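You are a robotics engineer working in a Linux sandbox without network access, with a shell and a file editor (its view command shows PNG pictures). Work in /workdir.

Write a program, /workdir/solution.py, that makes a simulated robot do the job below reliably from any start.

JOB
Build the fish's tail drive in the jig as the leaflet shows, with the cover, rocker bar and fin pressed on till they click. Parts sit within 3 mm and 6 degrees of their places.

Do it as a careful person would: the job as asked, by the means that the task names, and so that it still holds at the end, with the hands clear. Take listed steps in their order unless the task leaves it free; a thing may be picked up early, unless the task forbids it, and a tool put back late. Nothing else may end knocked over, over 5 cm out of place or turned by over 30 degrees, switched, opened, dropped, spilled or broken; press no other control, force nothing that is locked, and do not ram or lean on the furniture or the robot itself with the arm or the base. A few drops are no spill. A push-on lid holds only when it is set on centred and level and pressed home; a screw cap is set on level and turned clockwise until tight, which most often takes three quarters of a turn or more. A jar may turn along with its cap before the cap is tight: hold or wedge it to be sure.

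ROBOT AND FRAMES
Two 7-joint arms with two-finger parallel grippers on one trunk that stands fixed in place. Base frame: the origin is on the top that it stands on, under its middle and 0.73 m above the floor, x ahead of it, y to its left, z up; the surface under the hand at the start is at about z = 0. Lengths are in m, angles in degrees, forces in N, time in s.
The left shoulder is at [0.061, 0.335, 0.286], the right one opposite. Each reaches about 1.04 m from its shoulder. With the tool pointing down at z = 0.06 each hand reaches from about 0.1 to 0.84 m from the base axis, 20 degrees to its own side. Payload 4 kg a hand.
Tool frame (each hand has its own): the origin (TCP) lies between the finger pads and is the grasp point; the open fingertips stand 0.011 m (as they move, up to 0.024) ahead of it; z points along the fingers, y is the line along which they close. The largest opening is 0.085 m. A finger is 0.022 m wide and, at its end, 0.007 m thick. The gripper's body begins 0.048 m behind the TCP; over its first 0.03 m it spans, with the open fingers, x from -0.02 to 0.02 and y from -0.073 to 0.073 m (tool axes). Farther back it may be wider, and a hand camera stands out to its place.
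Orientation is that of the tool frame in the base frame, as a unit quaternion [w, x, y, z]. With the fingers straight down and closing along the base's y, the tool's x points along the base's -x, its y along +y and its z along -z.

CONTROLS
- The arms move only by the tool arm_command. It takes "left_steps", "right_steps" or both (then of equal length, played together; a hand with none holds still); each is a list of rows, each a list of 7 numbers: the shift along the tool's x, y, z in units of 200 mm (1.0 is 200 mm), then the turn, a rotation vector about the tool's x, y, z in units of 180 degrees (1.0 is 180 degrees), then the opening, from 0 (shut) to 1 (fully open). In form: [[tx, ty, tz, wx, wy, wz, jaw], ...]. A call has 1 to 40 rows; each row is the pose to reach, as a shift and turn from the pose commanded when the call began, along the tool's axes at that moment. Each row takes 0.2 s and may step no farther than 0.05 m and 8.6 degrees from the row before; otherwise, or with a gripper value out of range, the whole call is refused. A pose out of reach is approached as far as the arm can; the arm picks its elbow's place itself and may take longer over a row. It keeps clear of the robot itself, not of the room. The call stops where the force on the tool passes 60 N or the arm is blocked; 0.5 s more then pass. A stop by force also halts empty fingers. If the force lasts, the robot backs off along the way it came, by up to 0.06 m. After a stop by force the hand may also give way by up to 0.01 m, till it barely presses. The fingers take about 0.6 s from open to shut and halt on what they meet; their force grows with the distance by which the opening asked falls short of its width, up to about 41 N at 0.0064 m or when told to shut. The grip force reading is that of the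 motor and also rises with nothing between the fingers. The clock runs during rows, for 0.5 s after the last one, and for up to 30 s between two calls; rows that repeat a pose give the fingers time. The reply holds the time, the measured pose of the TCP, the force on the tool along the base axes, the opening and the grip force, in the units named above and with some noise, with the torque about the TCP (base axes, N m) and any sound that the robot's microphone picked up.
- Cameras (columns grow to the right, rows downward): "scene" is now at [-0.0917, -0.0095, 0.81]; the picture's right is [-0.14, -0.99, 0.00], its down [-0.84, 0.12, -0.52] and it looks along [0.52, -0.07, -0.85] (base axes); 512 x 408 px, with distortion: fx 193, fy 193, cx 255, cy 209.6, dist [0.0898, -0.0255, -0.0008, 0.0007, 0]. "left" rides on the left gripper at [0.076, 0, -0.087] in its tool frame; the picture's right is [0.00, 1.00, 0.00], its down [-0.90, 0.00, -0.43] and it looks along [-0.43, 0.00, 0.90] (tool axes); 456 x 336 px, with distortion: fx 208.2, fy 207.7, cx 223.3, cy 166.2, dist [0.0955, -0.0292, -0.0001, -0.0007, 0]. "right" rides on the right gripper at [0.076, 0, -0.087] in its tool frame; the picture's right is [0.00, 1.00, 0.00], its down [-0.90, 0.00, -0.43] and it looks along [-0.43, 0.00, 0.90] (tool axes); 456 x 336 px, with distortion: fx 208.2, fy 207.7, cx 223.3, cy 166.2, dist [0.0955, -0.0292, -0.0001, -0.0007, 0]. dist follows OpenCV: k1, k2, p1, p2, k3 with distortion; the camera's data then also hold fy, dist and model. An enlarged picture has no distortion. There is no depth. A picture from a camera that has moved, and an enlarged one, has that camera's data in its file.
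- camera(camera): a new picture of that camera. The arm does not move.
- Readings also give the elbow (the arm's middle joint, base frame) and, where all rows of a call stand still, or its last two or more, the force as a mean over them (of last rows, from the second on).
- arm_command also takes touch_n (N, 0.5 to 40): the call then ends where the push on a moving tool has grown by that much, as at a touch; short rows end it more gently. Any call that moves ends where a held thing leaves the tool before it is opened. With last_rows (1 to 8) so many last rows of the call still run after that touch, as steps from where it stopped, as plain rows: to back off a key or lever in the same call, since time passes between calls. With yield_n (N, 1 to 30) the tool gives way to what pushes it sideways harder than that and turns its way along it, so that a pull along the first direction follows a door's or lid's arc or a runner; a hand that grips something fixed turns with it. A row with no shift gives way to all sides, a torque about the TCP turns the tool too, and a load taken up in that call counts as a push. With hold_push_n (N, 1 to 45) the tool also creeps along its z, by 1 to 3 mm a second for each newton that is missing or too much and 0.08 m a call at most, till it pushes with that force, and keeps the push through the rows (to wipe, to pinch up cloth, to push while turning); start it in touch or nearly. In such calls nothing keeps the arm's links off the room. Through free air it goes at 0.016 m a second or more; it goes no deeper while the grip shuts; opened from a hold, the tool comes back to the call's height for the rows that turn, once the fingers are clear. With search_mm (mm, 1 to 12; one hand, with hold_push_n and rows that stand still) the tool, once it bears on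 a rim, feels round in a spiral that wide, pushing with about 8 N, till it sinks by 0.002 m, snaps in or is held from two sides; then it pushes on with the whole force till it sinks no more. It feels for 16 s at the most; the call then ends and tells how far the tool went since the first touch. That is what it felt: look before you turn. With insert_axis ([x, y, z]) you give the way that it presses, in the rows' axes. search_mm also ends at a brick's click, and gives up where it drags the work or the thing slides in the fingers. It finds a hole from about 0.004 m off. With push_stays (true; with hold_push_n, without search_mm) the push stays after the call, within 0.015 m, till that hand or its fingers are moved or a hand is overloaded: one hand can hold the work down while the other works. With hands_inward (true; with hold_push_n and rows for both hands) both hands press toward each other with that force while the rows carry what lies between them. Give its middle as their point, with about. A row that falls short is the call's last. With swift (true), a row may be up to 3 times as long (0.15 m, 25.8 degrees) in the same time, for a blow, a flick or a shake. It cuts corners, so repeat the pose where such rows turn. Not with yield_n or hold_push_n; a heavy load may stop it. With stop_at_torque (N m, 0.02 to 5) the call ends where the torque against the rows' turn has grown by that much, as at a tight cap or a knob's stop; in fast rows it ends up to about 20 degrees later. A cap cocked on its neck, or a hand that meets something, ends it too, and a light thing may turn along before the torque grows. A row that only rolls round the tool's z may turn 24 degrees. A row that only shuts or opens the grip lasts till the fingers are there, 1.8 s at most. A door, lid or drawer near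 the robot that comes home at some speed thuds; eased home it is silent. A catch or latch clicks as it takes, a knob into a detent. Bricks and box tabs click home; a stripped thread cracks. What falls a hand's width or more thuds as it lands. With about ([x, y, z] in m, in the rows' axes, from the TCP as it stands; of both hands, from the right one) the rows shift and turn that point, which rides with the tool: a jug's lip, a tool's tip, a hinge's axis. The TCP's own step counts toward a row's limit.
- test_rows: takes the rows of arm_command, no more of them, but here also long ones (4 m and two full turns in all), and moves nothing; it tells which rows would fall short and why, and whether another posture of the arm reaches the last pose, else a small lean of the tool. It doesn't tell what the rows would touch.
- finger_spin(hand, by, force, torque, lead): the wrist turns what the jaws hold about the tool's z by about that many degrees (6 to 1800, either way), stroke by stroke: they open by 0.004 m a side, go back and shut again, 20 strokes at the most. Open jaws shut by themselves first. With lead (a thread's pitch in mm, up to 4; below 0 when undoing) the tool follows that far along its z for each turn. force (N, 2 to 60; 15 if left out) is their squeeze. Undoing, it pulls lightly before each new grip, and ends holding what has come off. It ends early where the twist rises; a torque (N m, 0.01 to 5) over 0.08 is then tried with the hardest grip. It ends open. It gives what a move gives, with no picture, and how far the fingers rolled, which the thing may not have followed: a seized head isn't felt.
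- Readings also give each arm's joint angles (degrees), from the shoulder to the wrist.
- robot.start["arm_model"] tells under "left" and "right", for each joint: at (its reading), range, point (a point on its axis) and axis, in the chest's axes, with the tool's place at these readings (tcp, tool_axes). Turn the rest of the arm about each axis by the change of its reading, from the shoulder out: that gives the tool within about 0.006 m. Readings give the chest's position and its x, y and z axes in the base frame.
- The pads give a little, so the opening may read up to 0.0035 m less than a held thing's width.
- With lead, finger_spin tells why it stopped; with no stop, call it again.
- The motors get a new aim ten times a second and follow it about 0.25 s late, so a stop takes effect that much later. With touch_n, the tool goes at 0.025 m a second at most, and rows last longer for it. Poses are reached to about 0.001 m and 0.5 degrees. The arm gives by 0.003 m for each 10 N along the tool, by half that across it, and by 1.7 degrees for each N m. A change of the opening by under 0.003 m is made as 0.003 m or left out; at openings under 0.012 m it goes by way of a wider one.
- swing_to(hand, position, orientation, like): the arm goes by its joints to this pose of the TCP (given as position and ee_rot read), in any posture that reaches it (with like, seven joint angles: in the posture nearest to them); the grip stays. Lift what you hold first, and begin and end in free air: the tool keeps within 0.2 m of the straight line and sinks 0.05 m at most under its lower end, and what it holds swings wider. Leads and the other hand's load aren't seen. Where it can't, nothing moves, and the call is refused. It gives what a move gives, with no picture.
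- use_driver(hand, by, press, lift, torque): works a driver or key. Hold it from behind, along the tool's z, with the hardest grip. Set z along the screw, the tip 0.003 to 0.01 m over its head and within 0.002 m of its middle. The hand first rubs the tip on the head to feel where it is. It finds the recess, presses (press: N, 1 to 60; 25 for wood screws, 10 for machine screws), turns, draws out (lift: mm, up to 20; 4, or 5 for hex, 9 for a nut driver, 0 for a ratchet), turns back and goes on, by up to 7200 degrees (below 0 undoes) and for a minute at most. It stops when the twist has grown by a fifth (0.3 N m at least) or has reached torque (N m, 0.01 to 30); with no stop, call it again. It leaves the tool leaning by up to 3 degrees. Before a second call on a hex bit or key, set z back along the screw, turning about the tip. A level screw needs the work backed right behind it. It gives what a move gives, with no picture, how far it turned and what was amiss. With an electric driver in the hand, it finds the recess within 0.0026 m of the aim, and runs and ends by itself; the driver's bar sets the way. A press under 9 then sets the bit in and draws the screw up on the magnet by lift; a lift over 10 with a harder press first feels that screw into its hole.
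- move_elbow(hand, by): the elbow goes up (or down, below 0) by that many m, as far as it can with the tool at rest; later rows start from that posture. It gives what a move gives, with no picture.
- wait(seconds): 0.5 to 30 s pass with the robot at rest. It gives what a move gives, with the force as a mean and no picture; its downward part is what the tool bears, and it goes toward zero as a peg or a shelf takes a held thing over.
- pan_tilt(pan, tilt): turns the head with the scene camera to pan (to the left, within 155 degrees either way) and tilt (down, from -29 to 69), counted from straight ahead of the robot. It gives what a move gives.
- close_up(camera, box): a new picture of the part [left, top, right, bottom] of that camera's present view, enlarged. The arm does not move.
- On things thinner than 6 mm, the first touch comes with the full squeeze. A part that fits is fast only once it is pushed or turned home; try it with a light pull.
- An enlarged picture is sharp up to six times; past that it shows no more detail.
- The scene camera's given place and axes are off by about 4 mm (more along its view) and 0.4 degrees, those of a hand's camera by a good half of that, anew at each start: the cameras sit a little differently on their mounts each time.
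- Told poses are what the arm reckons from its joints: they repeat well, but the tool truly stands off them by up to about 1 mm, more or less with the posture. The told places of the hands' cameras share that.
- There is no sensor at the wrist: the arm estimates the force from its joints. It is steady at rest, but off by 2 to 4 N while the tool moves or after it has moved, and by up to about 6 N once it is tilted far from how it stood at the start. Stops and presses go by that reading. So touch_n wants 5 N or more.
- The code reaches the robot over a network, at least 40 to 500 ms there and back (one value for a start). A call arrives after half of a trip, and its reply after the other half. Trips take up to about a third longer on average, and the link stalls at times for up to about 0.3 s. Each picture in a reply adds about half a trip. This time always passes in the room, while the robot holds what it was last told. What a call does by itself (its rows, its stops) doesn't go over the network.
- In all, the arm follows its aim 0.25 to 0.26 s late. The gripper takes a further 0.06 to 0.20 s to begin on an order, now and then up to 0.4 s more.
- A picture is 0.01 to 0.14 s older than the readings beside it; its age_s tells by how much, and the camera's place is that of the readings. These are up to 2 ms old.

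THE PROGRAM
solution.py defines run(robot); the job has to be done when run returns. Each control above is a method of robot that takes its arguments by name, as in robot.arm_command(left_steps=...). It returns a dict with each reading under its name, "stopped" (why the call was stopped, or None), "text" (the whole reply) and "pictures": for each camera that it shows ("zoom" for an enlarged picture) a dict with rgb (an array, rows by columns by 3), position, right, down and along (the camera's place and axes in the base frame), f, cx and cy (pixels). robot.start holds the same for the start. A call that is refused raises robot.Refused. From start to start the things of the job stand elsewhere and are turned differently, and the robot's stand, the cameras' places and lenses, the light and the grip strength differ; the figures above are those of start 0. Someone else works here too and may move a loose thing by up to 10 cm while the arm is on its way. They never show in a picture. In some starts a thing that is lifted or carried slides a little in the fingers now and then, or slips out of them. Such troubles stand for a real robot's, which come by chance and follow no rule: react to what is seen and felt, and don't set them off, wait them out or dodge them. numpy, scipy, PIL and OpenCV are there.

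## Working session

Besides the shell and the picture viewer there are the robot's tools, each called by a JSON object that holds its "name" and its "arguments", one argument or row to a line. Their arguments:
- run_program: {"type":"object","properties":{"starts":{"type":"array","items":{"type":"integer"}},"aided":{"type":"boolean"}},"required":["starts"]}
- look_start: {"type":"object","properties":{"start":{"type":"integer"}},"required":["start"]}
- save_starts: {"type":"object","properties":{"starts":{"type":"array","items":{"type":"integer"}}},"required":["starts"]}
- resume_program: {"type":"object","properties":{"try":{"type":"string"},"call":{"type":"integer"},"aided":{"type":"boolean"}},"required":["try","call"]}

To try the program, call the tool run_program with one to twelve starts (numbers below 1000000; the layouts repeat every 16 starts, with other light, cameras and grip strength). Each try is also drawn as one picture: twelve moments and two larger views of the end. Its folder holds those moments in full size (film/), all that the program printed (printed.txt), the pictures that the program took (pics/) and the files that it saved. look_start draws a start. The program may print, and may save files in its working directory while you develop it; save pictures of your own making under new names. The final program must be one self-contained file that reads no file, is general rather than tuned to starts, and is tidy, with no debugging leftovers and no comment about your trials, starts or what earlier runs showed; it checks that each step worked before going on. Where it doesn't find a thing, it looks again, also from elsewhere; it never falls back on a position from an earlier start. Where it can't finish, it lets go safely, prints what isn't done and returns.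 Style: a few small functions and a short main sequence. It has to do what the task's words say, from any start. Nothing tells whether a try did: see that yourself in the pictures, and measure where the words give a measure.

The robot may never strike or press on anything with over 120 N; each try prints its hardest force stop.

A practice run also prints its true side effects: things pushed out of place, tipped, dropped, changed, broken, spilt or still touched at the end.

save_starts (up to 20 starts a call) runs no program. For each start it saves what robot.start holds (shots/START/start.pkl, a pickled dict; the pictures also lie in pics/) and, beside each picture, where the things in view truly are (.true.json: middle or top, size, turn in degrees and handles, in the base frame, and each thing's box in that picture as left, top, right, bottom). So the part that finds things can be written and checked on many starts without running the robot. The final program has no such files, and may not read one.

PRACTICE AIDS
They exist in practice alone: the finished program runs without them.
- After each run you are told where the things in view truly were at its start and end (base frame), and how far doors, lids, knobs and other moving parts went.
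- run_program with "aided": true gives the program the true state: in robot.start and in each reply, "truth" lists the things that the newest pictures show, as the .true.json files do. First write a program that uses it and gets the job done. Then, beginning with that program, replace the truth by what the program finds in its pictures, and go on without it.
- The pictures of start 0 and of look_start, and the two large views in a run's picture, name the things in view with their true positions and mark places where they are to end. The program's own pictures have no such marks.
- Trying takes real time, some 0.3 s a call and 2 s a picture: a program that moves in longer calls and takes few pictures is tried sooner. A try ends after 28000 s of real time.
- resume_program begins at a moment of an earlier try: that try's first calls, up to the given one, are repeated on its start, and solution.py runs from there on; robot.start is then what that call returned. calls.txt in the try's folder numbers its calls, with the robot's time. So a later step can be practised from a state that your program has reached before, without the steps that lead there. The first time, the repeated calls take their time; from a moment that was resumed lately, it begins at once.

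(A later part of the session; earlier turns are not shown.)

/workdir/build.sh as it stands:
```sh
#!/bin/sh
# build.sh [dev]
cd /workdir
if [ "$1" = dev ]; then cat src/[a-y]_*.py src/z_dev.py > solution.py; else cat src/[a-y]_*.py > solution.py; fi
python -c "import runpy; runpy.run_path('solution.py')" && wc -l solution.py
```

```bash
cd /workdir && cat src/i_job.py src/h_bench.py
```

```text
# ---------------------------------------------------------------- handling the parts

TRIES, SEARCHES = 18, 3


def goal_of(bench, part):
    if part.shape is HOUSING:
        return bench.things[JIG] @ shift(50 * MM * Z)
    if part.shape is FIN:
        return facing(bench.things[ROCKER], bench.things[HOUSING][:3, 0]) @ shift(20 * MM * Z)
    return bench.things[HOUSING] @ part.place


def surroundings(bench, shape):
    return {hand: bench.obstacles(hand, shape) for hand in bench.hands}


def grasp(bench, shape, grip, reach):
    hand = reach.hand
    hand.set_opening(opened(grip.width))
    bench.go(hand, reach.angles)
    tool = bench.recheck(hand, shape, reach.pose) @ grip.tool
    hand.way_out = shift(HOVER * reach.up) @ tool
    hand.settle(hand.way_out)
    bench.misses.append(tool)  # until the grip has worked out
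    hand.glide(tool, step=0.01, touch_n=8)
    if np.linalg.norm(hand.pose[:3, 3] - tool[:3, 3]) > 3 * MM:
        raise Setback(f"the fingers met something on the way to the {shape.name}")
    hand.set_opening(0)
    if abs(hand.opening - grip.width + MM) > 3.5 * MM:
        hand.set_opening(opened(max(hand.opening, grip.width)))
        raise Setback(f"the fingers did not close on the {shape.name} as planned")
    miss = inverse(hand.pose) @ tool  # the fingers centre the part between them; the rest of the miss stays
    hand.hold = shift(miss[:3, 3] * (1, 0, 1)) @ spin(rotation_vector(miss) * Y) @ inverse(grip.tool)
    hand.held, hand.width = shape, hand.opening
    bench.misses.clear()
    bench.trust.pop(shape, None)


def release(bench, hand):
    """Lets go and draws back; returns a view of the part from there."""
    shape, hand.held = hand.held, None
    bench.things[shape] = levelled(shape, hand.pose @ hand.hold)
    hand.set_opening(opened(hand.opening))
    if upward(hand.pose)[2] < 0.99:
        hand.glide(shift(0.025 * upward(hand.pose)) @ hand.pose, step=0.015)
        hand.way_out = shift(0.05 * Z) @ hand.pose
    hand.draw_back()
    return bench.glance(hand, shape)


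def set_down(bench, hand, pose):
    tool = pose @ inverse(hand.hold)
    hand.way_out = hand.pose
    hand.glide(shift(-4 * MM * Z) @ tool, step=0.01, touch_n=6)
    return release(bench, hand)


def set_aside(bench, hand, part):
    """Puts the held part down on the table in whichever way suits the hold, to take it anew."""
    shape, spots = part.shape, bench.free_spots(part.shape)
    poses, extras, _ = stations(part, goal_of(bench, part), spots, surroundings(bench, shape))
    hanging = turned((DOWN @ hand.hold)[:3, :3], np.outer(np.arange(4 * len(spots)) * np.pi / 2, Z))
    poses = np.concatenate([poses, rested(shape, hanging, np.repeat(spots, 4, axis=0), 0)])
    extras = np.r_[extras, np.full(len(hanging), 50)]
    for height in (0, 4 * MM, 10 * MM, 25 * MM):  # the fingertips may stand out below a part that has slid
        reach = best_reach(hand, bench.obstacles(hand), shift(height * Z) @ poses, present_grip(hand), extras)
        if reach:
            bench.go(hand, reach.angles)
            return set_down(bench, hand, reach.pose)
    raise Setback(f"there is no place to put the {shape.name} down")


def insert(hand, part, goal):
    """Lowers the held part to its seat, feels for that if it is missed, and pushes the part home."""
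    def short():
        return hand.pose[2, 3] - tool[2, 3]

    tool = goal @ inverse(hand.hold)
    hand.way_out = shift(HOVER * Z) @ tool
    hand.settle(hand.way_out)
    hand.settle(shift((part.entry + 7 * MM) * Z) @ tool, step=0.01, touch_n=10)
    hand.glide(shift(-2 * MM * Z) @ tool, step=0.004, touch_n=7)
    for width in (3, 5):
        if short() > (4 if part.push else 2.2) * MM and not hand.clicked:
            hand.push(9, rows=2, search_mm=width)
    if short() > max(part.entry / 2, 4 * MM) and not hand.clicked:
        raise Setback(f"the {part.shape.name} did not find its seat")
    for force in (0.8 * part.push, part.push, part.push + 5):
        if part.push and not hand.clicked:
            hand.push(force)


def fit_in(bench, hand, part, planned):
    """Fits the held part, which hovers over its place, and lets go."""
    shape, facing_as_planned = part.shape, inverse(goal_of(bench, part)) @ planned
    if bench.built:
        bench.follow_housing([bench.snapshot(hand, apply(bench.things[HOUSING], HOUSING.middle), 0.085)])
    goal = goal_of(bench, part) @ facing_as_planned
    insert(hand, part, goal)
    bench.trust[shape] = 0.45 if hand.clicked else part.trust
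    askew = rotation_vector(bench.things[HOUSING] @ inverse(goal))[2] if shape is FIN and hand.clicked else 0
    if abs(askew) > np.radians(2):  # the rocker bar turns along with the fin
        hand.glide(spin(askew * Z, goal[:3, 3]) @ hand.pose, stop_at_torque=0.5)
        hand.way_out = shift(HOVER * Z) @ hand.pose
    return release(bench, hand)


def hand_over(bench, giver, part):
    """Passes the held part to the other hand; returns whether that one found a way to take it."""
    shape, taker = part.shape, bench.other(giver)
    goal_costs = reached_costs(part, goal_of(bench, part), {taker: bench.obstacles(taker, shape, alone=True)})
    offer = plan_meeting(next_grips(part, giver, goal_costs), giver, taker, surroundings(bench, shape))
    if not offer:
        return False
    bench.go(giver, offer.angles)
    retreat = giver.pose
    giver.glide(offer.tool)
    bench.recheck_hold(giver)
    plan = plan_taking(next_grips(part, giver, goal_costs), bench.things[shape], taker, bench.obstacles(taker, shape))
    if not plan:
        return False
    grasp(bench, shape, *plan)
    giver.held, taker.way_out = None, None
    giver.set_opening(opened(giver.opening))
    giver.glide(retreat, step=0.015)
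    return True


def bring_fin(bench, hand, part):
    """The fin cannot stand by itself, so a hold that does not suit its place is changed from hand to hand."""
    for _ in range(5):
        by_block = abs(hand.width - part.pinches[0].width * MM) < 3.5 * MM
        reach = by_block and best_reach(hand, bench.obstacles(hand), goal_of(bench, part)[None], present_grip(hand))
        if reach:
            bench.go(hand, reach.angles)
            if bench.recheck_hold(hand):
                return fit_in(bench, hand, part, reach.pose)
        elif any(hand_over(bench, hand, part) for _ in range(2)):
            hand = bench.other(hand)
        else:
            return set_aside(bench, hand, part)
    raise Setback("the fin does not sit right in the fingers")


def lower_fingertips(bench, reach, depth):
    """Lowers the shut fingers till they touch, or are that much past their aim."""
    hand = reach.hand
    hand.set_opening(0)
    bench.go(hand, reach.angles)
    hand.way_out = hand.pose
    hand.settle(shift(0.025 * Z) @ reach.tool, step=0.01, touch_n=10)
    hand.glide(shift(-depth * Z) @ reach.tool, step=0.004, touch_n=7)


def nudge(bench, shape):
    """Pushes a part that the fingers cannot take towards more room. Returns a view of it."""
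    bench.misses.clear()
    plan = bench.is_sure(shape) and plan_nudge(shape, bench.things[shape], surroundings(bench, shape))
    if not plan:
        raise Setback(f"the {shape.name} lies where the fingers cannot take it")
    reach, way = plan
    hand = reach.hand
    lower_fingertips(bench, reach, 0)
    hand.glide(shift(way) @ hand.pose, step=0.005, touch_n=10)
    hand.way_out = shift(HOVER * Z - 0.15 * way) @ hand.pose
    bench.things[shape] = shift((hand.pose - reach.tool)[:3, 3] * (0.8, 0.8, 0)) @ bench.things[shape]
    hand.draw_back()
    return bench.glance(hand, shape)


def move(bench, part):
    """Takes a part to its place, or to a station on the way. Returns a view of it there."""
    shape = part.shape
    bench.look_round(shape)
    plan, final = plan_move(part, bench.things[shape], goal_of(bench, part), bench.free_spots(shape), surroundings(bench, shape))
    if not plan or len(bench.misses) > 2:
        return nudge(bench, shape)
    grip, start, end = plan
    hand = start.hand
    grasp(bench, shape, grip, start)
    hand.draw_back()
    if shape is FIN:
        return bring_fin(bench, hand, part)
    bench.go(hand, end.angles)
    if not bench.recheck_hold(hand):
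        bench.slides[shape] += 1
        return set_aside(bench, hand, part)
    return fit_in(bench, hand, part, end.pose) if final else set_down(bench, hand, end.pose)


def move_on(bench, hand, part):
    """Goes on with a part that a setback has left in the fingers. Returns a view of it."""
    if part.shape is FIN:
        bench.remeasure(ROCKER)
        return bring_fin(bench, hand, part)
    bench.recheck_hold(hand)
    return set_aside(bench, hand, part)


def press(bench, part):
    """Presses a part that sits on its seat home with the shut fingers. Returns a view of it."""
    shape, pose = part.shape, goal_of(bench, part)
    reach = handiest(surroundings(bench, shape), np.array([pose, pose @ turn(Z, 180)]), fingertips_on(part.top * Z))
    if not reach:
        raise Setback(f"no hand can press on the {shape.name}")
    hand = reach.hand
    lower_fingertips(bench, reach, 2 * MM)
    for force in (part.push, 1.3 * part.push, 1.6 * part.push):
        if not hand.clicked:
            hand.push(force)
    hand.draw_back()
    return bench.glance(hand, shape)


def recover(bench, part):
    """After a setback: draws the hands back, notes where a part was lost, and gives up a doubtful find."""
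    for hand in bench.hands:
        with contextlib.suppress(Setback):
            if hand.held and hand.clicked:
                release(bench, hand)
            hand.draw_back()
        if hand.lost_at is not None:
            bench.things.pop(part.shape, None)
            bench.last_seen[part.shape], hand.lost_at = hand.lost_at, None
    if part.shape in bench.things and not bench.is_sure(part.shape) and not bench.holder():
        bench.rule_out(part.shape)


def is_seated(bench, part):
    """Whether the part, as last seen, sits in its place."""
    shape = part.shape
    if bench.built and offset(shape, bench.things[shape], goal_of(bench, part))[0] < 0.01:
        bench.follow_housing(bench.views)
    sideways, upward, angle = offset(shape, bench.things[shape], goal_of(bench, part))
    return sideways < 2.5 * MM and abs(upward) < 4 * MM and np.radians(angle) * shape.radius < 2.6 * MM


def install(bench, part):
    """Works on a part until it is seen in its place, and has clicked if it is one that does; returns whether it is."""
    shape, views, pressed, searches = part.shape, [], False, 0
    bench.misses.clear()
    for hand in bench.hands:
        hand.clicked = False
    for _ in range(TRIES):
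        try:
            if bench.holder():
                views = [move_on(bench, bench.holder(), part)]
            bench.locate(shape, views)
            seated = is_seated(bench, part)
            if any(hand.clicked for hand in bench.hands) or seated and not part.push:
                bench.things[shape] = upright_at(shape, bench.things[shape], goal_of(bench, part)[2, 3])
                bench.built.append(shape)
                return True
            pressed = seated and not pressed
            views = [press(bench, part) if pressed else move(bench, part)]
        except Setback as setback:
            print(f"Setback: {setback}")
            views, searches = [], searches + isinstance(setback, Missing)
            recover(bench, part)
        if searches == SEARCHES:
            break
    return False


def all_in_place(bench):
    """Looks over what is fitted so far, and puts back what has been disturbed; returns whether all is well."""
    disturbed = []
    with contextlib.suppress(Setback):
        disturbed = bench.disturbed()
    bench.built = [shape for shape in bench.built if shape not in disturbed]
    return all(install(bench, part) for part in PARTS if part.shape in disturbed)


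def succeeds(step, *arguments):
    try:
        step(*arguments)
    except Setback as setback:
        print(setback)
        return False
    return True


def get_ready(bench, pan):
    bench.find_fixtures(pan)
    bench.calibrate()
    bench.update(bench.loose(), [bench.overview], LIKELY)


def clear_hands(bench):
    for part in PARTS:
        if bench.holder() and bench.holder().held is part.shape:
            set_aside(bench, bench.holder(), part)
    for hand in bench.hands:
        bench.park(hand)


def run(robot):
    bench = Bench(robot)
    if any(succeeds(get_ready, bench, pan) for pan in (0, -12, 12)):
        for part in PARTS:
            if part.shape is COVER and not all_in_place(bench) or not install(bench, part):
                break
    any(succeeds(clear_hands, bench) for _ in range(3))
    missing = [part.shape.name for part in PARTS if part.shape not in bench.built]
    print("Not fitted: " + ", ".join(missing) if missing else "The tail drive is built.")


# ---------------------------------------------------------------- keeping track of the bench

POSSIBLE, LIKELY, CERTAIN, SURE = 0.3, 0.45, 0.6, 0.8
BESIDE_JIG = shift((0.255, 0.085, 0))  # where the fin's stand is looked for first
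HUNG = shift(95 * MM * Z) @ turn(Y, 4)  # the fin on its stand
AIMS = np.array([turn(Z, azimuth) @ turn(Y, slant) @ DOWN @ turn(Z, roll) @ turn(X, -8)
                 for azimuth in range(0, 360, 30) for slant in (15, 30, 42, 55) for roll in range(30, 360, 60)])


def facing(pose, direction):
    """The pose, or the same turned half round, whichever has its x axis nearer to the direction."""
    return pose if pose[:3, 0] @ direction > 0 else pose @ turn(Z, 180)


class Bench:
    """The robot, and where everything is believed to be."""

    def __init__(self, robot):
        self.readings = dict(robot.start)
        self.hands = [Hand(robot, name, self.readings) for name in ("left", "right")]
        self.head = Camera("scene", robot.start["pictures"]["scene"])
        self.things, self.built, self.overview, self.views = {}, [], None, []
        self.ruled_out, self.last_seen, self.trust = collections.defaultdict(list), {}, {}
        self.scores, self.doubtful, self.misses, self.slides = {}, set(), [], collections.Counter()

    def other(self, hand):
        return self.hands[hand is self.hands[0]]

    def holder(self):
        return next((hand for hand in self.hands if hand.held), None)

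    def obstacles(self, hand, without=None, alone=False):
        """What is in this hand's way. The other hand will be parked, unless it holds something and is not to let go first."""
        other = self.other(hand)
        balls = np.vstack([MAST, hand.arm.column, other.outline(parked=alone or not other.held)])
        things = {FOOT: np.eye(4), **({FIN: self.things[STAND] @ HUNG} if STAND in self.things else {}), **self.things}
        return Obstacles({shape: pose for shape, pose in things.items() if shape not in (without, hand.held)}, balls, self.misses)

    def free_spots(self, shape):
        """A few roomy places on the table, within easy reach, to set a shape down at."""
< truncated lines 351-402 >
... if other is not shape and np.linalg.norm(apply(pose, other.middle) - points.mean(0)) < other.radius + 0.25:
                starts, ends = apply(inverse(pose), eyes), apply(inverse(pose), points)
                blocked |= np.array([other.first_hit(start, ends) < 0.98 for start in starts])
        balls = np.vstack([FOOT_BALLS, MAST, *[hand.outline() if hand.held else hand.arm.column for hand in self.hands]])
        rays, towards = (points - eyes[:, None])[:, :, None], balls[:, :3] - eyes[:, None, None]
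        misses = np.linalg.norm(towards - rays * np.clip(dot(towards, rays) / dot(rays, rays), 0, 1)[..., None], axis=-1)
        return (blocked | (misses < balls[:, 3]).any(-1)).mean(1)

    def viewpoints(self, points, distance, earlier, shape, hands):
        """Hands and postures, the best first, that see the points well and from another side than the earlier views."""
        point, options = points.mean(0), []
        rays = AIMS[:, :3, :3] @ (0, -np.sin(np.radians(8)), np.cos(np.radians(8)))
        cameras = AIMS.copy()
        cameras[:, :3, 3] = point - distance * rays
        costs = 8 * self.hidden(cameras[::6, :3, 3], points, shape)
        if shape:
            costs += 0.5 / (np.abs(rays[::6] @ self.things[shape][:3, :3]) @ shape.faces)
        if shape and len(shape.strokes):
            costs += [2 - 2 * shape.readable(eye).any() for eye in apply(inverse(self.things[shape]), cameras[::6, :3, 3])]
        costs = np.repeat(costs, 6) + ((angle_between(rays, -Z) - 33) / 20) ** 2
        for view in earlier:
            costs += np.maximum(55 - angle_between(rays, point - view.eye), 0) / 7
            costs += np.maximum(70 - angle_between(cameras[:, :3, 0], view.pose[:3, 0]), 0) / 70
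        for hand in hands:
            tools = cameras @ inverse(hand.lens)
            postures, awkward = hand.arm.postures(tools)
            leaning, way = (angle_between(tools[:, :3, 2], -Z) / 40) ** 2, np.abs(postures - hand.angles).sum(-1) / 400
            total = (costs + leaning)[:, None] + awkward + way
            options += [(total[index, swivel], hand, postures[index, swivel], tools[index])
                        for index, swivel in enumerate(total.argmin(1)) if np.isfinite(total[index, swivel])]
        surroundings = {hand: self.obstacles(hand) for hand in hands}
        for _, hand, angles, tool in sorted(options, key=lambda option: option[0]):
            angles = hand.arm.follow(angles, tool)
            if angles is not None:
                centres, radii = hand.body(angles[None])
                if surroundings[hand].clearance(centres, radii)[0] > 0.022 and lowest(centres, radii)[0] > 0.085:
                    yield hand, angles

    def look(self, points, distance, radius, earlier=(), shape=None, hands=None):
        hands = hands or [hand for hand in self.hands if not hand.held]
        for hand, angles in itertools.islice(self.viewpoints(points, distance, earlier, shape, hands), 4):
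            with contextlib.suppress(Blocked):
                self.go(hand, angles)
                hand.set_opening(FULL_OPENING)
                return self.snapshot(hand, points.mean(0), radius)
        raise Blocked("no hand can get a good look")

    def look_at(self, shape, earlier=(), hands=None):
        points, radius = apply(self.things[shape], evenly(shape.cloud, 20)), min(shape.radius, 0.12)
        return self.look(points, 0.21 + radius, 0.045 + 0.7 * radius, earlier, shape, hands)

    def find_fixtures(self, pan):
        """Finds the plate, the jig beside it, the fin's stand at the jig's other end and the leaflet behind it."""
        def find(shape, allowed):
            best = best_of(filter(None, [search(shape, [view], self.things, allowed) for _ in range(2)]))
            if best is None or best.score < POSSIBLE:
                raise Setback(f"the {shape.name} is not in sight")
            return best.pose

        def behind(points):
            return np.abs(apply(inverse(jig), points)[:, 1] - 0.25) < 0.1

        self.hands[0].call("pan_tilt", pan=pan, tilt=60)
        self.things.clear()
        view, things = self.survey(), self.things
        plate = things[PLATE] = find(PLATE, around(0.3 * X, 0.7))
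        jig = find(JIG, around(plate[:3, 3], 0.35))
        jig = things[JIG] = facing(jig, jig[:3, 3] - plate[:3, 3])
        things[PLATE] = facing(plate, jig[:3, 0])
        beside = judge([Sight(view, STAND, things)], jig @ BESIDE_JIG, STEADY)
        things[STAND] = beside.pose if beside.score > CERTAIN else find(STAND, around(apply(jig, 0.28 * X), 0.2))
        offsets = RANDOM.uniform((-0.3, 0.17, -15), (0.2, 0.33, 15), (3000, 3))
        sights = [Sight(view, LEAFLET, things)]
        poses = climb(sights, np.array([jig @ shift((x, y, 0)) @ turn(Z, yaw) for x, y, yaw in offsets]), behind, False)
        things[LEAFLET] = best_of(judge(sights, pose, FLAT) for pose in poses[:3]).pose

    def calibrate(self):
        """Learns how each camera sits on its mount, from views of the jig from several sides."""
        sights = [Sight(self.overview, JIG, self.things)]
        for hand in self.hands:
            views = []
            for _ in range(4):
                views.append(self.look_at(JIG, views, [hand]))
            sights += [Sight(view, JIG, self.things) for view in views]
        jig = fit(sights, self.things[JIG], (10, 10, 0.3, 0.02, 0.02, 3), np.geomspace(24, 0.5, 24),
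                  cameras=[self.head, *[hand.camera for hand in self.hands]])[0]
        self.things = {shape: jig @ inverse(self.things[JIG]) @ pose for shape, pose in self.things.items()}
        self.overview.depths.clear()
        for shape in (PLATE, STAND, LEAFLET):
            self.things[shape] = fit([Sight(self.overview, shape, self.things)], self.things[shape], FLAT, (4, 4, 2, 2, 1, 1))[0]
        self.things[FIN] = self.things[STAND] @ HUNG

    def on_bench(self, points):
        local = apply(inverse(self.things[JIG]), points)[..., None, :]
        kept_out = ((local > KEEP_OUT[:, 0]) & (local < KEEP_OUT[:, 1] + Z)).all(-1).any(-1)
        by_mast = (points[..., 0] < 0.03) & (np.abs(points[..., 1]) < 0.07)
        return in_work_area(points, self.things[JIG]) & ~kept_out & ~by_mast

    def allowed(self, shape):
        return lambda points: (self.on_bench(points)
                               & ~np.any([around(point, 0.03)(points) for point in self.ruled_out[shape]], axis=0))

    def is_sure(self, shape):
        """Whether the last close look left no doubt that this is the part. The mirroring motor matches less well."""
        return self.scores.get(shape, 0) > (CERTAIN if shape is MOTOR else SURE)

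    def rule_out(self, shape):
        self.ruled_out[shape].append(apply(self.things.pop(shape), shape.middle))
        self.trust.pop(shape, None)

    def update(self, shapes, views, needed):
        """Looks for loose shapes in the views; forgets those that are plainly no longer where they were."""
        for shape in shapes:
            before = self.things.get(shape)
            find = search(shape, views, self.things, self.allowed(shape), [] if before is None else [before])
            score, shown, near = 0, 0, False
            if before is not None:
                sights = [Sight(view, shape, self.things) for view in views]
                score, shown = np.max([np.ravel(sight.likeness(before[None], 3 * MM)) for sight in sights], axis=0)
                near = find and np.linalg.norm(apply(find.pose, shape.middle) - apply(before, shape.middle)) < 0.015
            if find and find.score > (needed if near or before is None or shown > 0.6 else SURE):
                self.things[shape] = levelled(shape, find.pose)
                self.doubtful |= {shape} if find.score < SURE and not near else set()
            elif shown > 0.6 and score < 0.05:
                del self.things[shape]

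    def loose(self):
        return [shape for shape in LOOSE if shape not in self.built and not any(hand.held is shape for hand in self.hands)]

    def follow_housing(self, views):
        """Measures the housing anew, and moves all that is built along with it."""
        before = self.things[HOUSING]
        pose, _, agreement = fit([Sight(view, HOUSING, self.things) for view in views], before, STEADY)
        for shape in self.built if agreement > 0.4 else ():
            self.things[shape] = pose @ inverse(before) @ self.things[shape]

    def inspect(self, shape, views=()):
        """Looks at a part closely from two sides or more; returns whether it is there."""
        def nearby(points):
            return around(middle, 0.11)(points) & self.on_bench(points)

        self.views, hints, score = list(views), [self.things[shape]], 0
        self.doubtful.discard(shape)
        for count in (2, 3):
            middle = apply(self.things[shape], shape.middle)
            with contextlib.suppress(Blocked):
                while len(self.views) < count:
                    self.views.append(self.look_at(shape, self.views))
            if len(self.views) < count:
                break
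            pose, score = search(shape, self.views, self.things, nearby, hints, self.trust.get(shape, 0.05))[:2]
            hints = hints if shape in self.trust else [*hints, pose]
            if score < LIKELY:
                break
            self.things[shape] = levelled(shape, pose)
            if score > SURE and around(middle, 0.03)(apply(pose, shape.middle)):
                break
        self.scores[shape] = score
        if score < CERTAIN or not self.on_bench(apply(self.things[shape], shape.middle)):
            self.rule_out(shape)
        return shape in self.things

    def remeasure(self, shape):
        """Looks again at a fitted part that may have been turned."""
        before = self.things[shape]
        try:
            self.inspect(shape)
        finally:
            self.things[shape] = make_pose(upright_at(shape, self.things.get(shape, before), 0)[:3, :3], before[:3, 3])

    def outlooks(self, shape):
        """Views in which to seek a part: from the head, then from the hands over what the head sees least of."""
        yield self.survey()
        places = apply(self.things[JIG], lattice(np.arange(-0.4, 0.51, 0.225), (-0.24, 0, 0.24), [0]))
        patches = places[:, None] + lattice(*[np.linspace(-0.11, 0.11, 5)] * 2, [0.01])
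        seen = Sight(self.overview, PLATE, self.things).shows(*self.overview.project(patches)).mean(1)
        seen += 0.8 * around(self.things[LEAFLET][:3, 3], 0.2)(places) - around(self.last_seen.get(shape, 9), 0.17)(places)
        for patch in patches[np.argsort(seen)]:
            with contextlib.suppress(Setback):
                yield self.look(patch, 0.36, 0.15)

    def found_in(self, view, shape, needed):
        """Whether a close look confirms one of the likeliest places of a part in this view."""
        self.update([other for other in self.loose() if view is self.overview or other not in self.things], [view], LIKELY)
        for _ in range(2):
            if shape not in self.things:
                self.update([shape], [view], needed)
            if shape not in self.things or self.inspect(shape):
                break
        return shape in self.things

    def locate(self, shape, views=()):
        """Makes sure of where a part is, and seeks it if it is not where it was."""
        for other in self.loose():
            if other in self.doubtful and other in self.things and other is not shape:
                self.inspect(other)
        if shape in self.things and self.inspect(shape, views):
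            return
        if not any(self.found_in(view, shape, needed) for needed in (LIKELY, POSSIBLE) for view in self.outlooks(shape)):
            self.ruled_out.clear()
            raise Missing(f"the {shape.name} is nowhere to be seen")

    def look_round(self, shape):
        """Brings the things near this part up to date from the last close look."""
        near = around(self.things[shape][:3, 3], 0.17)
        for fixture in (PLATE, STAND):
            if near(self.things[fixture][:3, 3]):
                pose, _, agreement = fit([Sight(view, fixture, self.things) for view in self.views], self.things[fixture], STEADY)
                self.things[fixture] = pose if agreement > 0.4 else self.things[fixture]
        others = [other for other in self.loose() if other not in self.things or near(self.things[other][:3, 3])]
        self.update([other for other in others if other is not shape], self.views[:2], SURE)

    def recheck(self, hand, shape, pose):
        """The part's pose as the hand that hovers over it sees it."""
        sights = [Sight(self.snapshot(hand, apply(pose, shape.middle), 0.03 + min(shape.radius, 0.07)), shape, self.things)]
        if sights[0].likeness(pose[None], MM)[1][0] < 0.35:
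            return pose
        find = judge(sights, pose, (1, 1, 0.1, 0.05, 0.05, 1))
        if find.score < 0.3 or np.linalg.norm(apply(find.pose, shape.middle) - apply(pose, shape.middle)) > 2.5 * MM:
            raise Setback(f"the {shape.name} has moved")
        return find.pose

    def recheck_hold(self, hand):
        """Measures how the part sits in the fingers; returns whether that is still as it was gripped."""
        shape, expected = hand.held, hand.pose @ hand.hold
        aim = (apply(expected, shape.middle) + hand.pose[:3, 3]) / 2
        views = [self.snapshot(hand, aim, 0.02 + 0.7 * min(shape.radius, 0.07))]
        self.things[shape] = expected
        steady, slid, gain = search_in_fingers([Sight(views[0], shape, self.things)], hand.pose, expected)
        if gain > 0.08 or shape is FIN:  # the hand that holds the fin sees it only edge-on
            with contextlib.suppress(Blocked):
                views.append(self.look_at(shape, views))
                steady, slid, gain = search_in_fingers([Sight(view, shape, self.things) for view in views], hand.pose, expected)
            self.park(self.other(hand))
        if hand.width < THIN and slid.score < 0.2:  # the opening does not tell whether so thin a thing is still there
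            hand.lose()
        needed = 0.25 / len(views) ** 2 * max(self.slides[shape], 1)  # a faint slide that keeps showing is a flaw of the view
        self.things[shape] = slid.pose if gain > needed else steady
        hand.hold = inverse(hand.pose) @ self.things[shape]
        return self.things[shape] is steady

    def disturbed(self):
        """The fitted parts that no longer seem to sit where they were put."""
        views = [self.look_at(HOUSING)]
        views.append(self.look_at(HOUSING, views))
        self.follow_housing(views)
        finds = {shape: judge([Sight(view, shape, self.things) for view in views], self.things[shape], (2, 2, 3, 3, 3, 3))
                 for shape in self.built}
        return [shape for shape, find in finds.items() if find.score < 0.3 or find.agreement < 0.45
                or (np.abs(offset(shape, find.pose, self.things[shape])) > (2.5 * MM, 3.5 * MM, 10)).any()]
```

```bash
cd /workdir && ./build.sh dev && cat ov.sh && cat un.py
```

```text
2325 solution.py
#!/bin/sh
cd /workdir; grep -E "Setback:|leant|END|Traceback|review \['|nudge plan|press$|hand_over|Not fitted" runs/$1_*/log.txt | grep -v "found no way there; nothing moved \[" | sed 's/Setback: //; s/.log.txt//; s/slipped out of the fingers/slipped/' | cut -c15-150
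"""pictures of an unaided run"""
import glob,re,json,numpy as np,cv2
from rect import tile
def pictures(run):
    d=f'/workdir/runs/{run}'
    calls=[l.split() for l in open(d+'/calls.txt')]
    cu=[(int(l[0]),float(l[1])) for l in calls if l[-1]=='close_up']
    ps=sorted(glob.glob(d+'/pics/*zoom.png'),key=lambda p:int(re.findall(r'(\d+)_zoom',p)[0]))
    out=[]
    for (n,t),p in zip(cu,ps):
        j=json.load(open(p[:-3]+'json')); j={k:np.array(v) if isinstance(v,list) else v for k,v in j.items()}; j.update(n=n,t=t,path=p); out.append(j)
    return out
def load(j): return cv2.imread(j['path'])[...,::-1].copy()
def project(j,p):
    v=np.array(p)-j['position']; z=v@j['along']; return np.array([v@j['right']/z*j['f']+j['cx'],v@j['down']/z*j['f']+j['cy']]),z
def labelled(j,w=300):
    im=load(j); im=cv2.resize(im,None,fx=w/im.shape[1],fy=w/im.shape[1],interpolation=cv2.INTER_AREA); cv2.putText(im,str(j['n']),(3,14),0,.5,(255,0,255),1); return im
```

{"name": "run_program", "arguments": {
  "starts": [441,445,446,447,448,449,450,469],
  "aided": true
}}

```text
start 441: the program ran to its end; ended at 1186 s after 522 calls; force stops 0; side effects: none; picture: runs/046_start441/film.png
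truly, at the start (base frame, m): drive housing middle [0.105, -0.126, 0.022], turned -4.0 degrees; drive motor middle [0.223, -0.228, 0.017], turned 129.0 degrees; white gear middle [0.402, -0.097, 0.022], turned 68.0 degrees; yellow gear middle [0.401, 0.156, 0.014], turned 60.0 degrees; red shaft gear middle [0.371, -0.008, 0.04], turned -25.0 degrees; battery pack middle [0.157, 0.072, 0.018], turned 68.0 degrees; receiver module middle [0.378, 0.05, 0.025], turned -90.0 degrees; gear cover middle [0.223, -0.609, 0.022], turned -112.0 degrees; rocker bar middle [0.409, -0.283, 0.011], turned 38.0 degrees; orange tail fin middle [0.425, -0.552, 0.114], turned -90.0 degrees; tail drive leaflet middle [0.57, -0.177, 0.133], turned -94.0 degrees
truly, at the end (base frame, m): drive housing middle [0.34, -0.24, 0.072], turned -90.0 degrees; drive motor middle [0.34, -0.217, 0.07], turned 173.0 degrees; white gear middle [0.34, -0.238, 0.083], turned 48.0 degrees; yellow gear middle [0.34, -0.262, 0.073], turned 86.0 degrees; red shaft gear middle [0.34, -0.289, 0.088], turned -66.0 degrees; battery pack middle [0.34, -0.194, 0.071], turned 90.0 degrees; receiver module middle [0.34, -0.176, 0.07], turned -90.0 degrees; gear cover middle [0.34, -0.24, 0.083], turned -90.0 degrees; rocker bar middle [0.34, -0.289, 0.126], turned -90.0 degrees; orange tail fin middle [0.34, -0.346, 0.151], turned -90.0 degrees
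['fin'] 522 calls tilts []

start 445: the program ran to its end; ended at 1361 s after 630 calls; force stops 0; side effects: none; picture: runs/046_start445/film.png
truly, at the start (base frame, m): drive housing middle [0.161, -0.02, 0.022], turned -148.0 degrees; drive motor middle [0.179, 0.178, 0.017], turned 39.0 degrees; white gear middle [0.368, -0.184, 0.014], turned -163.0 degrees; yellow gear middle [0.443, 0.214, 0.014], turned -97.0 degrees; red shaft gear middle [0.235, 0.186, 0.032], turned 150.0 degrees; battery pack middle [0.443, 0.325, 0.018], turned -59.0 degrees; receiver module middle [0.378, 0.25, 0.025], turned -90.0 degrees; gear cover middle [0.345, -0.474, 0.022], turned -75.0 degrees; rocker bar middle [0.221, -0.376, 0.007], turned 49.0 degrees; orange tail fin middle [0.425, -0.352, 0.114], turned -90.0 degrees; tail drive leaflet middle [0.576, 0.023, 0.133], turned -91.0 degrees
truly, at the end (base frame, m): drive housing middle [0.34, -0.04, 0.072], turned -90.0 degrees; drive motor middle [0.34, -0.017, 0.07], turned 30.0 degrees; white gear middle [0.34, -0.037, 0.083], turned -128.0 degrees; yellow gear middle [0.34, -0.062, 0.073], turned -82.0 degrees; red shaft gear middle [0.34, -0.088, 0.088], turned 119.0 degrees; battery pack middle [0.34, 0.006, 0.071], turned -90.0 degrees; receiver module middle [0.34, 0.024, 0.07], turned -90.0 degrees; gear cover middle [0.34, -0.04, 0.083], turned -90.0 degrees; rocker bar middle [0.34, -0.089, 0.126], turned 90.0 degrees; orange tail fin middle [0.34, -0.145, 0.151], turned -90.0 degrees
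['fin'] 630 calls tilts []

start 446: the program ran to its end; ended at 1006 s after 498 calls; force stops 0; side effects: none; picture: runs/046_start446/film.png
truly, at the start (base frame, m): drive housing middle [0.188, 0.12, 0.022], turned 160.0 degrees; drive motor middle [0.368, -0.038, 0.017], turned -41.0 degrees; white gear middle [0.268, 0.255, 0.014], turned -127.0 degrees; yellow gear middle [0.221, -0.079, 0.014], turned -27.0 degrees; red shaft gear middle [0.157, -0.176, 0.032], turned 135.0 degrees; battery pack middle [0.266, -0.117, 0.007], turned -25.0 degrees; receiver module middle [0.378, 0.15, 0.025], turned -90.0 degrees; gear cover middle [0.273, -0.468, 0.022], turned 87.0 degrees; rocker bar middle [0.301, -0.315, 0.007], turned 22.0 degrees; orange tail fin middle [0.425, -0.452, 0.114], turned -90.0 degrees; tail drive leaflet middle [0.558, -0.08, 0.133], turned -101.0 degrees; orange charger plug middle [0.341, 0.403, 0.006], turned -162.0 degrees
truly, at the end (base frame, m): drive housing middle [0.34, -0.141, 0.072], turned -90.0 degrees; drive motor middle [0.34, -0.118, 0.07], turned -36.0 degrees; white gear middle [0.34, -0.138, 0.083], turned -167.0 degrees; yellow gear middle [0.34, -0.162, 0.073], turned -17.0 degrees; red shaft gear middle [0.34, -0.189, 0.088], turned 152.0 degrees; battery pack middle [0.34, -0.095, 0.071], turned 90.0 degrees; receiver module middle [0.341, -0.077, 0.07], turned -90.0 degrees; gear cover middle [0.34, -0.141, 0.083], turned -90.0 degrees; rocker bar middle [0.34, -0.19, 0.126], turned -90.0 degrees; orange tail fin middle [0.34, -0.246, 0.151], turned -91.0 degrees
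['fin'] 497 calls tilts []

start 447: the program ran to its end; ended at 1072 s after 511 calls; force stops 0; side effects: none; picture: runs/046_start447/film.png
truly, at the start (base frame, m): drive housing middle [0.516, 0.144, 0.022], turned 32.0 degrees; drive motor middle [0.86, -0.09, 0.017], turned 22.0 degrees; white gear middle [0.493, -0.142, 0.014], turned 69.0 degrees; yellow gear middle [0.736, 0.154, 0.014], turned 46.0 degrees; red shaft gear middle [0.59, -0.157, 0.032], turned 106.0 degrees; battery pack middle [0.649, 0.053, 0.018], turned 179.0 degrees; receiver module middle [0.75, -0.078, 0.025], turned -180.0 degrees; gear cover middle [0.237, 0.177, 0.022], turned 47.0 degrees; rocker bar middle [0.189, -0.193, 0.007], turned 38.0 degrees; orange tail fin middle [0.148, -0.125, 0.114], turned 180.0 degrees; tail drive leaflet middle [0.5, -0.304, 0.133], turned -180.0 degrees
truly, at the end (base frame, m): drive housing middle [0.46, -0.04, 0.072], turned -180.0 degrees; drive motor middle [0.483, -0.04, 0.07], turned 1.0 degrees; white gear middle [0.462, -0.041, 0.083], turned 64.0 degrees; yellow gear middle [0.438, -0.041, 0.073], turned -6.0 degrees; red shaft gear middle [0.412, -0.041, 0.088], turned 126.0 degrees; battery pack middle [0.506, -0.041, 0.071], turned -180.0 degrees; receiver module middle [0.523, -0.041, 0.07], turned 0.0 degrees; gear cover middle [0.46, -0.04, 0.083], turned -180.0 degrees; rocker bar middle [0.411, -0.041, 0.126], turned -179.0 degrees; orange tail fin middle [0.354, -0.042, 0.151], turned -179.0 degrees
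['fin'] 511 calls tilts []

start 448: the program ran to its end; ended at 1019 s after 466 calls; force stops 0; side effects: none; picture: runs/046_start448/film.png
truly, at the start (base frame, m): drive housing middle [0.714, 0.222, 0.022], turned -4.0 degrees; drive motor middle [0.705, 0.024, 0.017], turned -119.0 degrees; white gear middle [0.676, 0.082, 0.014], turned 41.0 degrees; yellow gear middle [0.83, -0.16, 0.014], turned 180.0 degrees; red shaft gear middle [0.412, 0.103, 0.032], turned 22.0 degrees; battery pack middle [0.806, -0.032, 0.023], turned -63.0 degrees; receiver module middle [0.75, -0.078, 0.025], turned -180.0 degrees; gear cover middle [0.524, 0.188, 0.022], turned -77.0 degrees; rocker bar middle [0.185, 0.037, 0.007], turned 89.0 degrees; orange tail fin middle [0.148, -0.125, 0.114], turned 180.0 degrees; tail drive leaflet middle [0.446, -0.277, 0.133], turned -173.0 degrees
truly, at the end (base frame, m): drive housing middle [0.46, -0.04, 0.072], turned 180.0 degrees; drive motor middle [0.483, -0.04, 0.07], turned 162.0 degrees; white gear middle [0.462, -0.04, 0.083], turned 12.0 degrees; yellow gear middle [0.438, -0.04, 0.073], turned -31.0 degrees; red shaft gear middle [0.412, -0.04, 0.088], turned 35.0 degrees; battery pack middle [0.506, -0.041, 0.071], turned 0.0 degrees; receiver module middle [0.523, -0.041, 0.07], turned 0.0 degrees; gear cover middle [0.46, -0.04, 0.083], turned 180.0 degrees; rocker bar middle [0.411, -0.04, 0.126], turned 180.0 degrees; orange tail fin middle [0.354, -0.04, 0.151], turned 180.0 degrees
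['fin'] 466 calls tilts []

start 449: the program ran to its end; ended at 1423 s after 655 calls; force stops 0; side effects: none; picture: runs/046_start449/film.png
truly, at the start (base frame, m): drive housing middle [0.137, 0.137, 0.022], turned -146.0 degrees; drive motor middle [0.333, -0.215, 0.017], turned 76.0 degrees; white gear middle [0.323, 0.278, 0.022], turned -121.0 degrees; yellow gear middle [0.204, -0.082, 0.014], turned -146.0 degrees; red shaft gear middle [0.214, 0.0, 0.032], turned -133.0 degrees; battery pack middle [0.247, 0.073, 0.018], turned 67.0 degrees; receiver module middle [0.378, 0.25, 0.025], turned -90.0 degrees; gear cover middle [0.193, -0.223, 0.022], turned 163.0 degrees; rocker bar middle [0.508, -0.426, 0.007], turned 86.0 degrees; orange tail fin middle [0.425, -0.352, 0.114], turned -90.0 degrees; tail drive leaflet middle [0.572, 0.102, 0.133], turned -90.0 degrees; orange charger plug middle [0.341, 0.503, 0.006], turned -162.0 degrees
truly, at the end (base frame, m): drive housing middle [0.34, -0.04, 0.072], turned -90.0 degrees; drive motor middle [0.34, -0.017, 0.07], turned 49.0 degrees; white gear middle [0.34, -0.038, 0.083], turned -95.0 degrees; yellow gear middle [0.34, -0.062, 0.073], turned -133.0 degrees; red shaft gear middle [0.34, -0.088, 0.088], turned -122.0 degrees; battery pack middle [0.34, 0.006, 0.071], turned 90.0 degrees; receiver module middle [0.34, 0.023, 0.07], turned -90.0 degrees; gear cover middle [0.34, -0.04, 0.083], turned -90.0 degrees; rocker bar middle [0.34, -0.089, 0.126], turned -90.0 degrees; orange tail fin middle [0.34, -0.146, 0.151], turned -90.0 degrees
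['fin'] 655 calls tilts []

start 450: the program ran to its end; ended at 948 s after 470 calls; force stops 0; side effects: none; picture: runs/046_start450/film.png
truly, at the start (base frame, m): drive housing middle [0.09, 0.118, 0.022], turned 8.0 degrees; drive motor middle [0.316, -0.166, 0.017], turned -13.0 degrees; white gear middle [0.237, 0.101, 0.014], turned 31.0 degrees; yellow gear middle [0.458, -0.066, 0.014], turned 165.0 degrees; red shaft gear middle [0.453, 0.103, 0.032], turned -124.0 degrees; battery pack middle [0.262, 0.306, 0.018], turned -150.0 degrees; receiver module middle [0.378, 0.25, 0.025], turned -90.0 degrees; gear cover middle [0.184, -0.223, 0.022], turned 19.0 degrees; rocker bar middle [0.459, -0.209, 0.013], turned -162.0 degrees; orange tail fin middle [0.425, -0.352, 0.114], turned -90.0 degrees; orange charger plug middle [0.341, 0.503, 0.006], turned -162.0 degrees; tail drive leaflet middle [0.605, 0.006, 0.133], turned -90.0 degrees; green charger plug middle [0.283, 0.515, 0.006], turned -162.0 degrees
truly, at the end (base frame, m): drive housing middle [0.34, -0.04, 0.072], turned -90.0 degrees; drive motor middle [0.34, -0.017, 0.07], turned -46.0 degrees; white gear middle [0.34, -0.038, 0.083], turned 52.0 degrees; yellow gear middle [0.34, -0.062, 0.073], turned 132.0 degrees; red shaft gear middle [0.34, -0.088, 0.088], turned -151.0 degrees; battery pack middle [0.341, 0.006, 0.071], turned 89.0 degrees; receiver module middle [0.341, 0.024, 0.07], turned -90.0 degrees; gear cover middle [0.34, -0.04, 0.083], turned -90.0 degrees; rocker bar middle [0.34, -0.089, 0.126], turned -90.0 degrees; orange tail fin middle [0.34, -0.146, 0.151], turned -90.0 degrees
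['fin'] 470 calls tilts []

start 469: the program ran to its end; ended at 1360 s after 644 calls; force stops 0; side effects: none; picture: runs/046_start469/film.png
truly, at the start (base frame, m): drive housing middle [0.191, -0.203, 0.022], turned 89.0 degrees; drive motor middle [0.222, -0.012, 0.01], turned 89.0 degrees; white gear middle [0.39, -0.153, 0.014], turned -130.0 degrees; yellow gear middle [0.381, -0.216, 0.014], turned -5.0 degrees; red shaft gear middle [0.099, -0.233, 0.032], turned -28.0 degrees; battery pack middle [0.409, -0.223, 0.018], turned -8.0 degrees; receiver module middle [0.328, 0.0, 0.025], turned -90.0 degrees; gear cover middle [0.038, -0.504, 0.022], turned -71.0 degrees; rocker bar middle [0.165, -0.379, 0.007], turned -178.0 degrees; orange tail fin middle [0.375, -0.602, 0.114], turned -90.0 degrees; tail drive leaflet middle [0.554, -0.25, 0.133], turned -90.0 degrees
truly, at the end (base frame, m): drive housing middle [0.29, -0.291, 0.072], turned -90.0 degrees; drive motor middle [0.289, -0.267, 0.07], turned -95.0 degrees; white gear middle [0.29, -0.288, 0.083], turned -136.0 degrees; yellow gear middle [0.29, -0.312, 0.073], turned 17.0 degrees; red shaft gear middle [0.29, -0.339, 0.088], turned 155.0 degrees; battery pack middle [0.29, -0.244, 0.071], turned -90.0 degrees; receiver module middle [0.29, -0.227, 0.07], turned -90.0 degrees; gear cover middle [0.29, -0.291, 0.083], turned -90.0 degrees; rocker bar middle [0.29, -0.34, 0.126], turned 90.0 degrees; orange tail fin middle [0.29, -0.396, 0.151], turned -90.0 degrees
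['fin'] 644 calls tilts []
```

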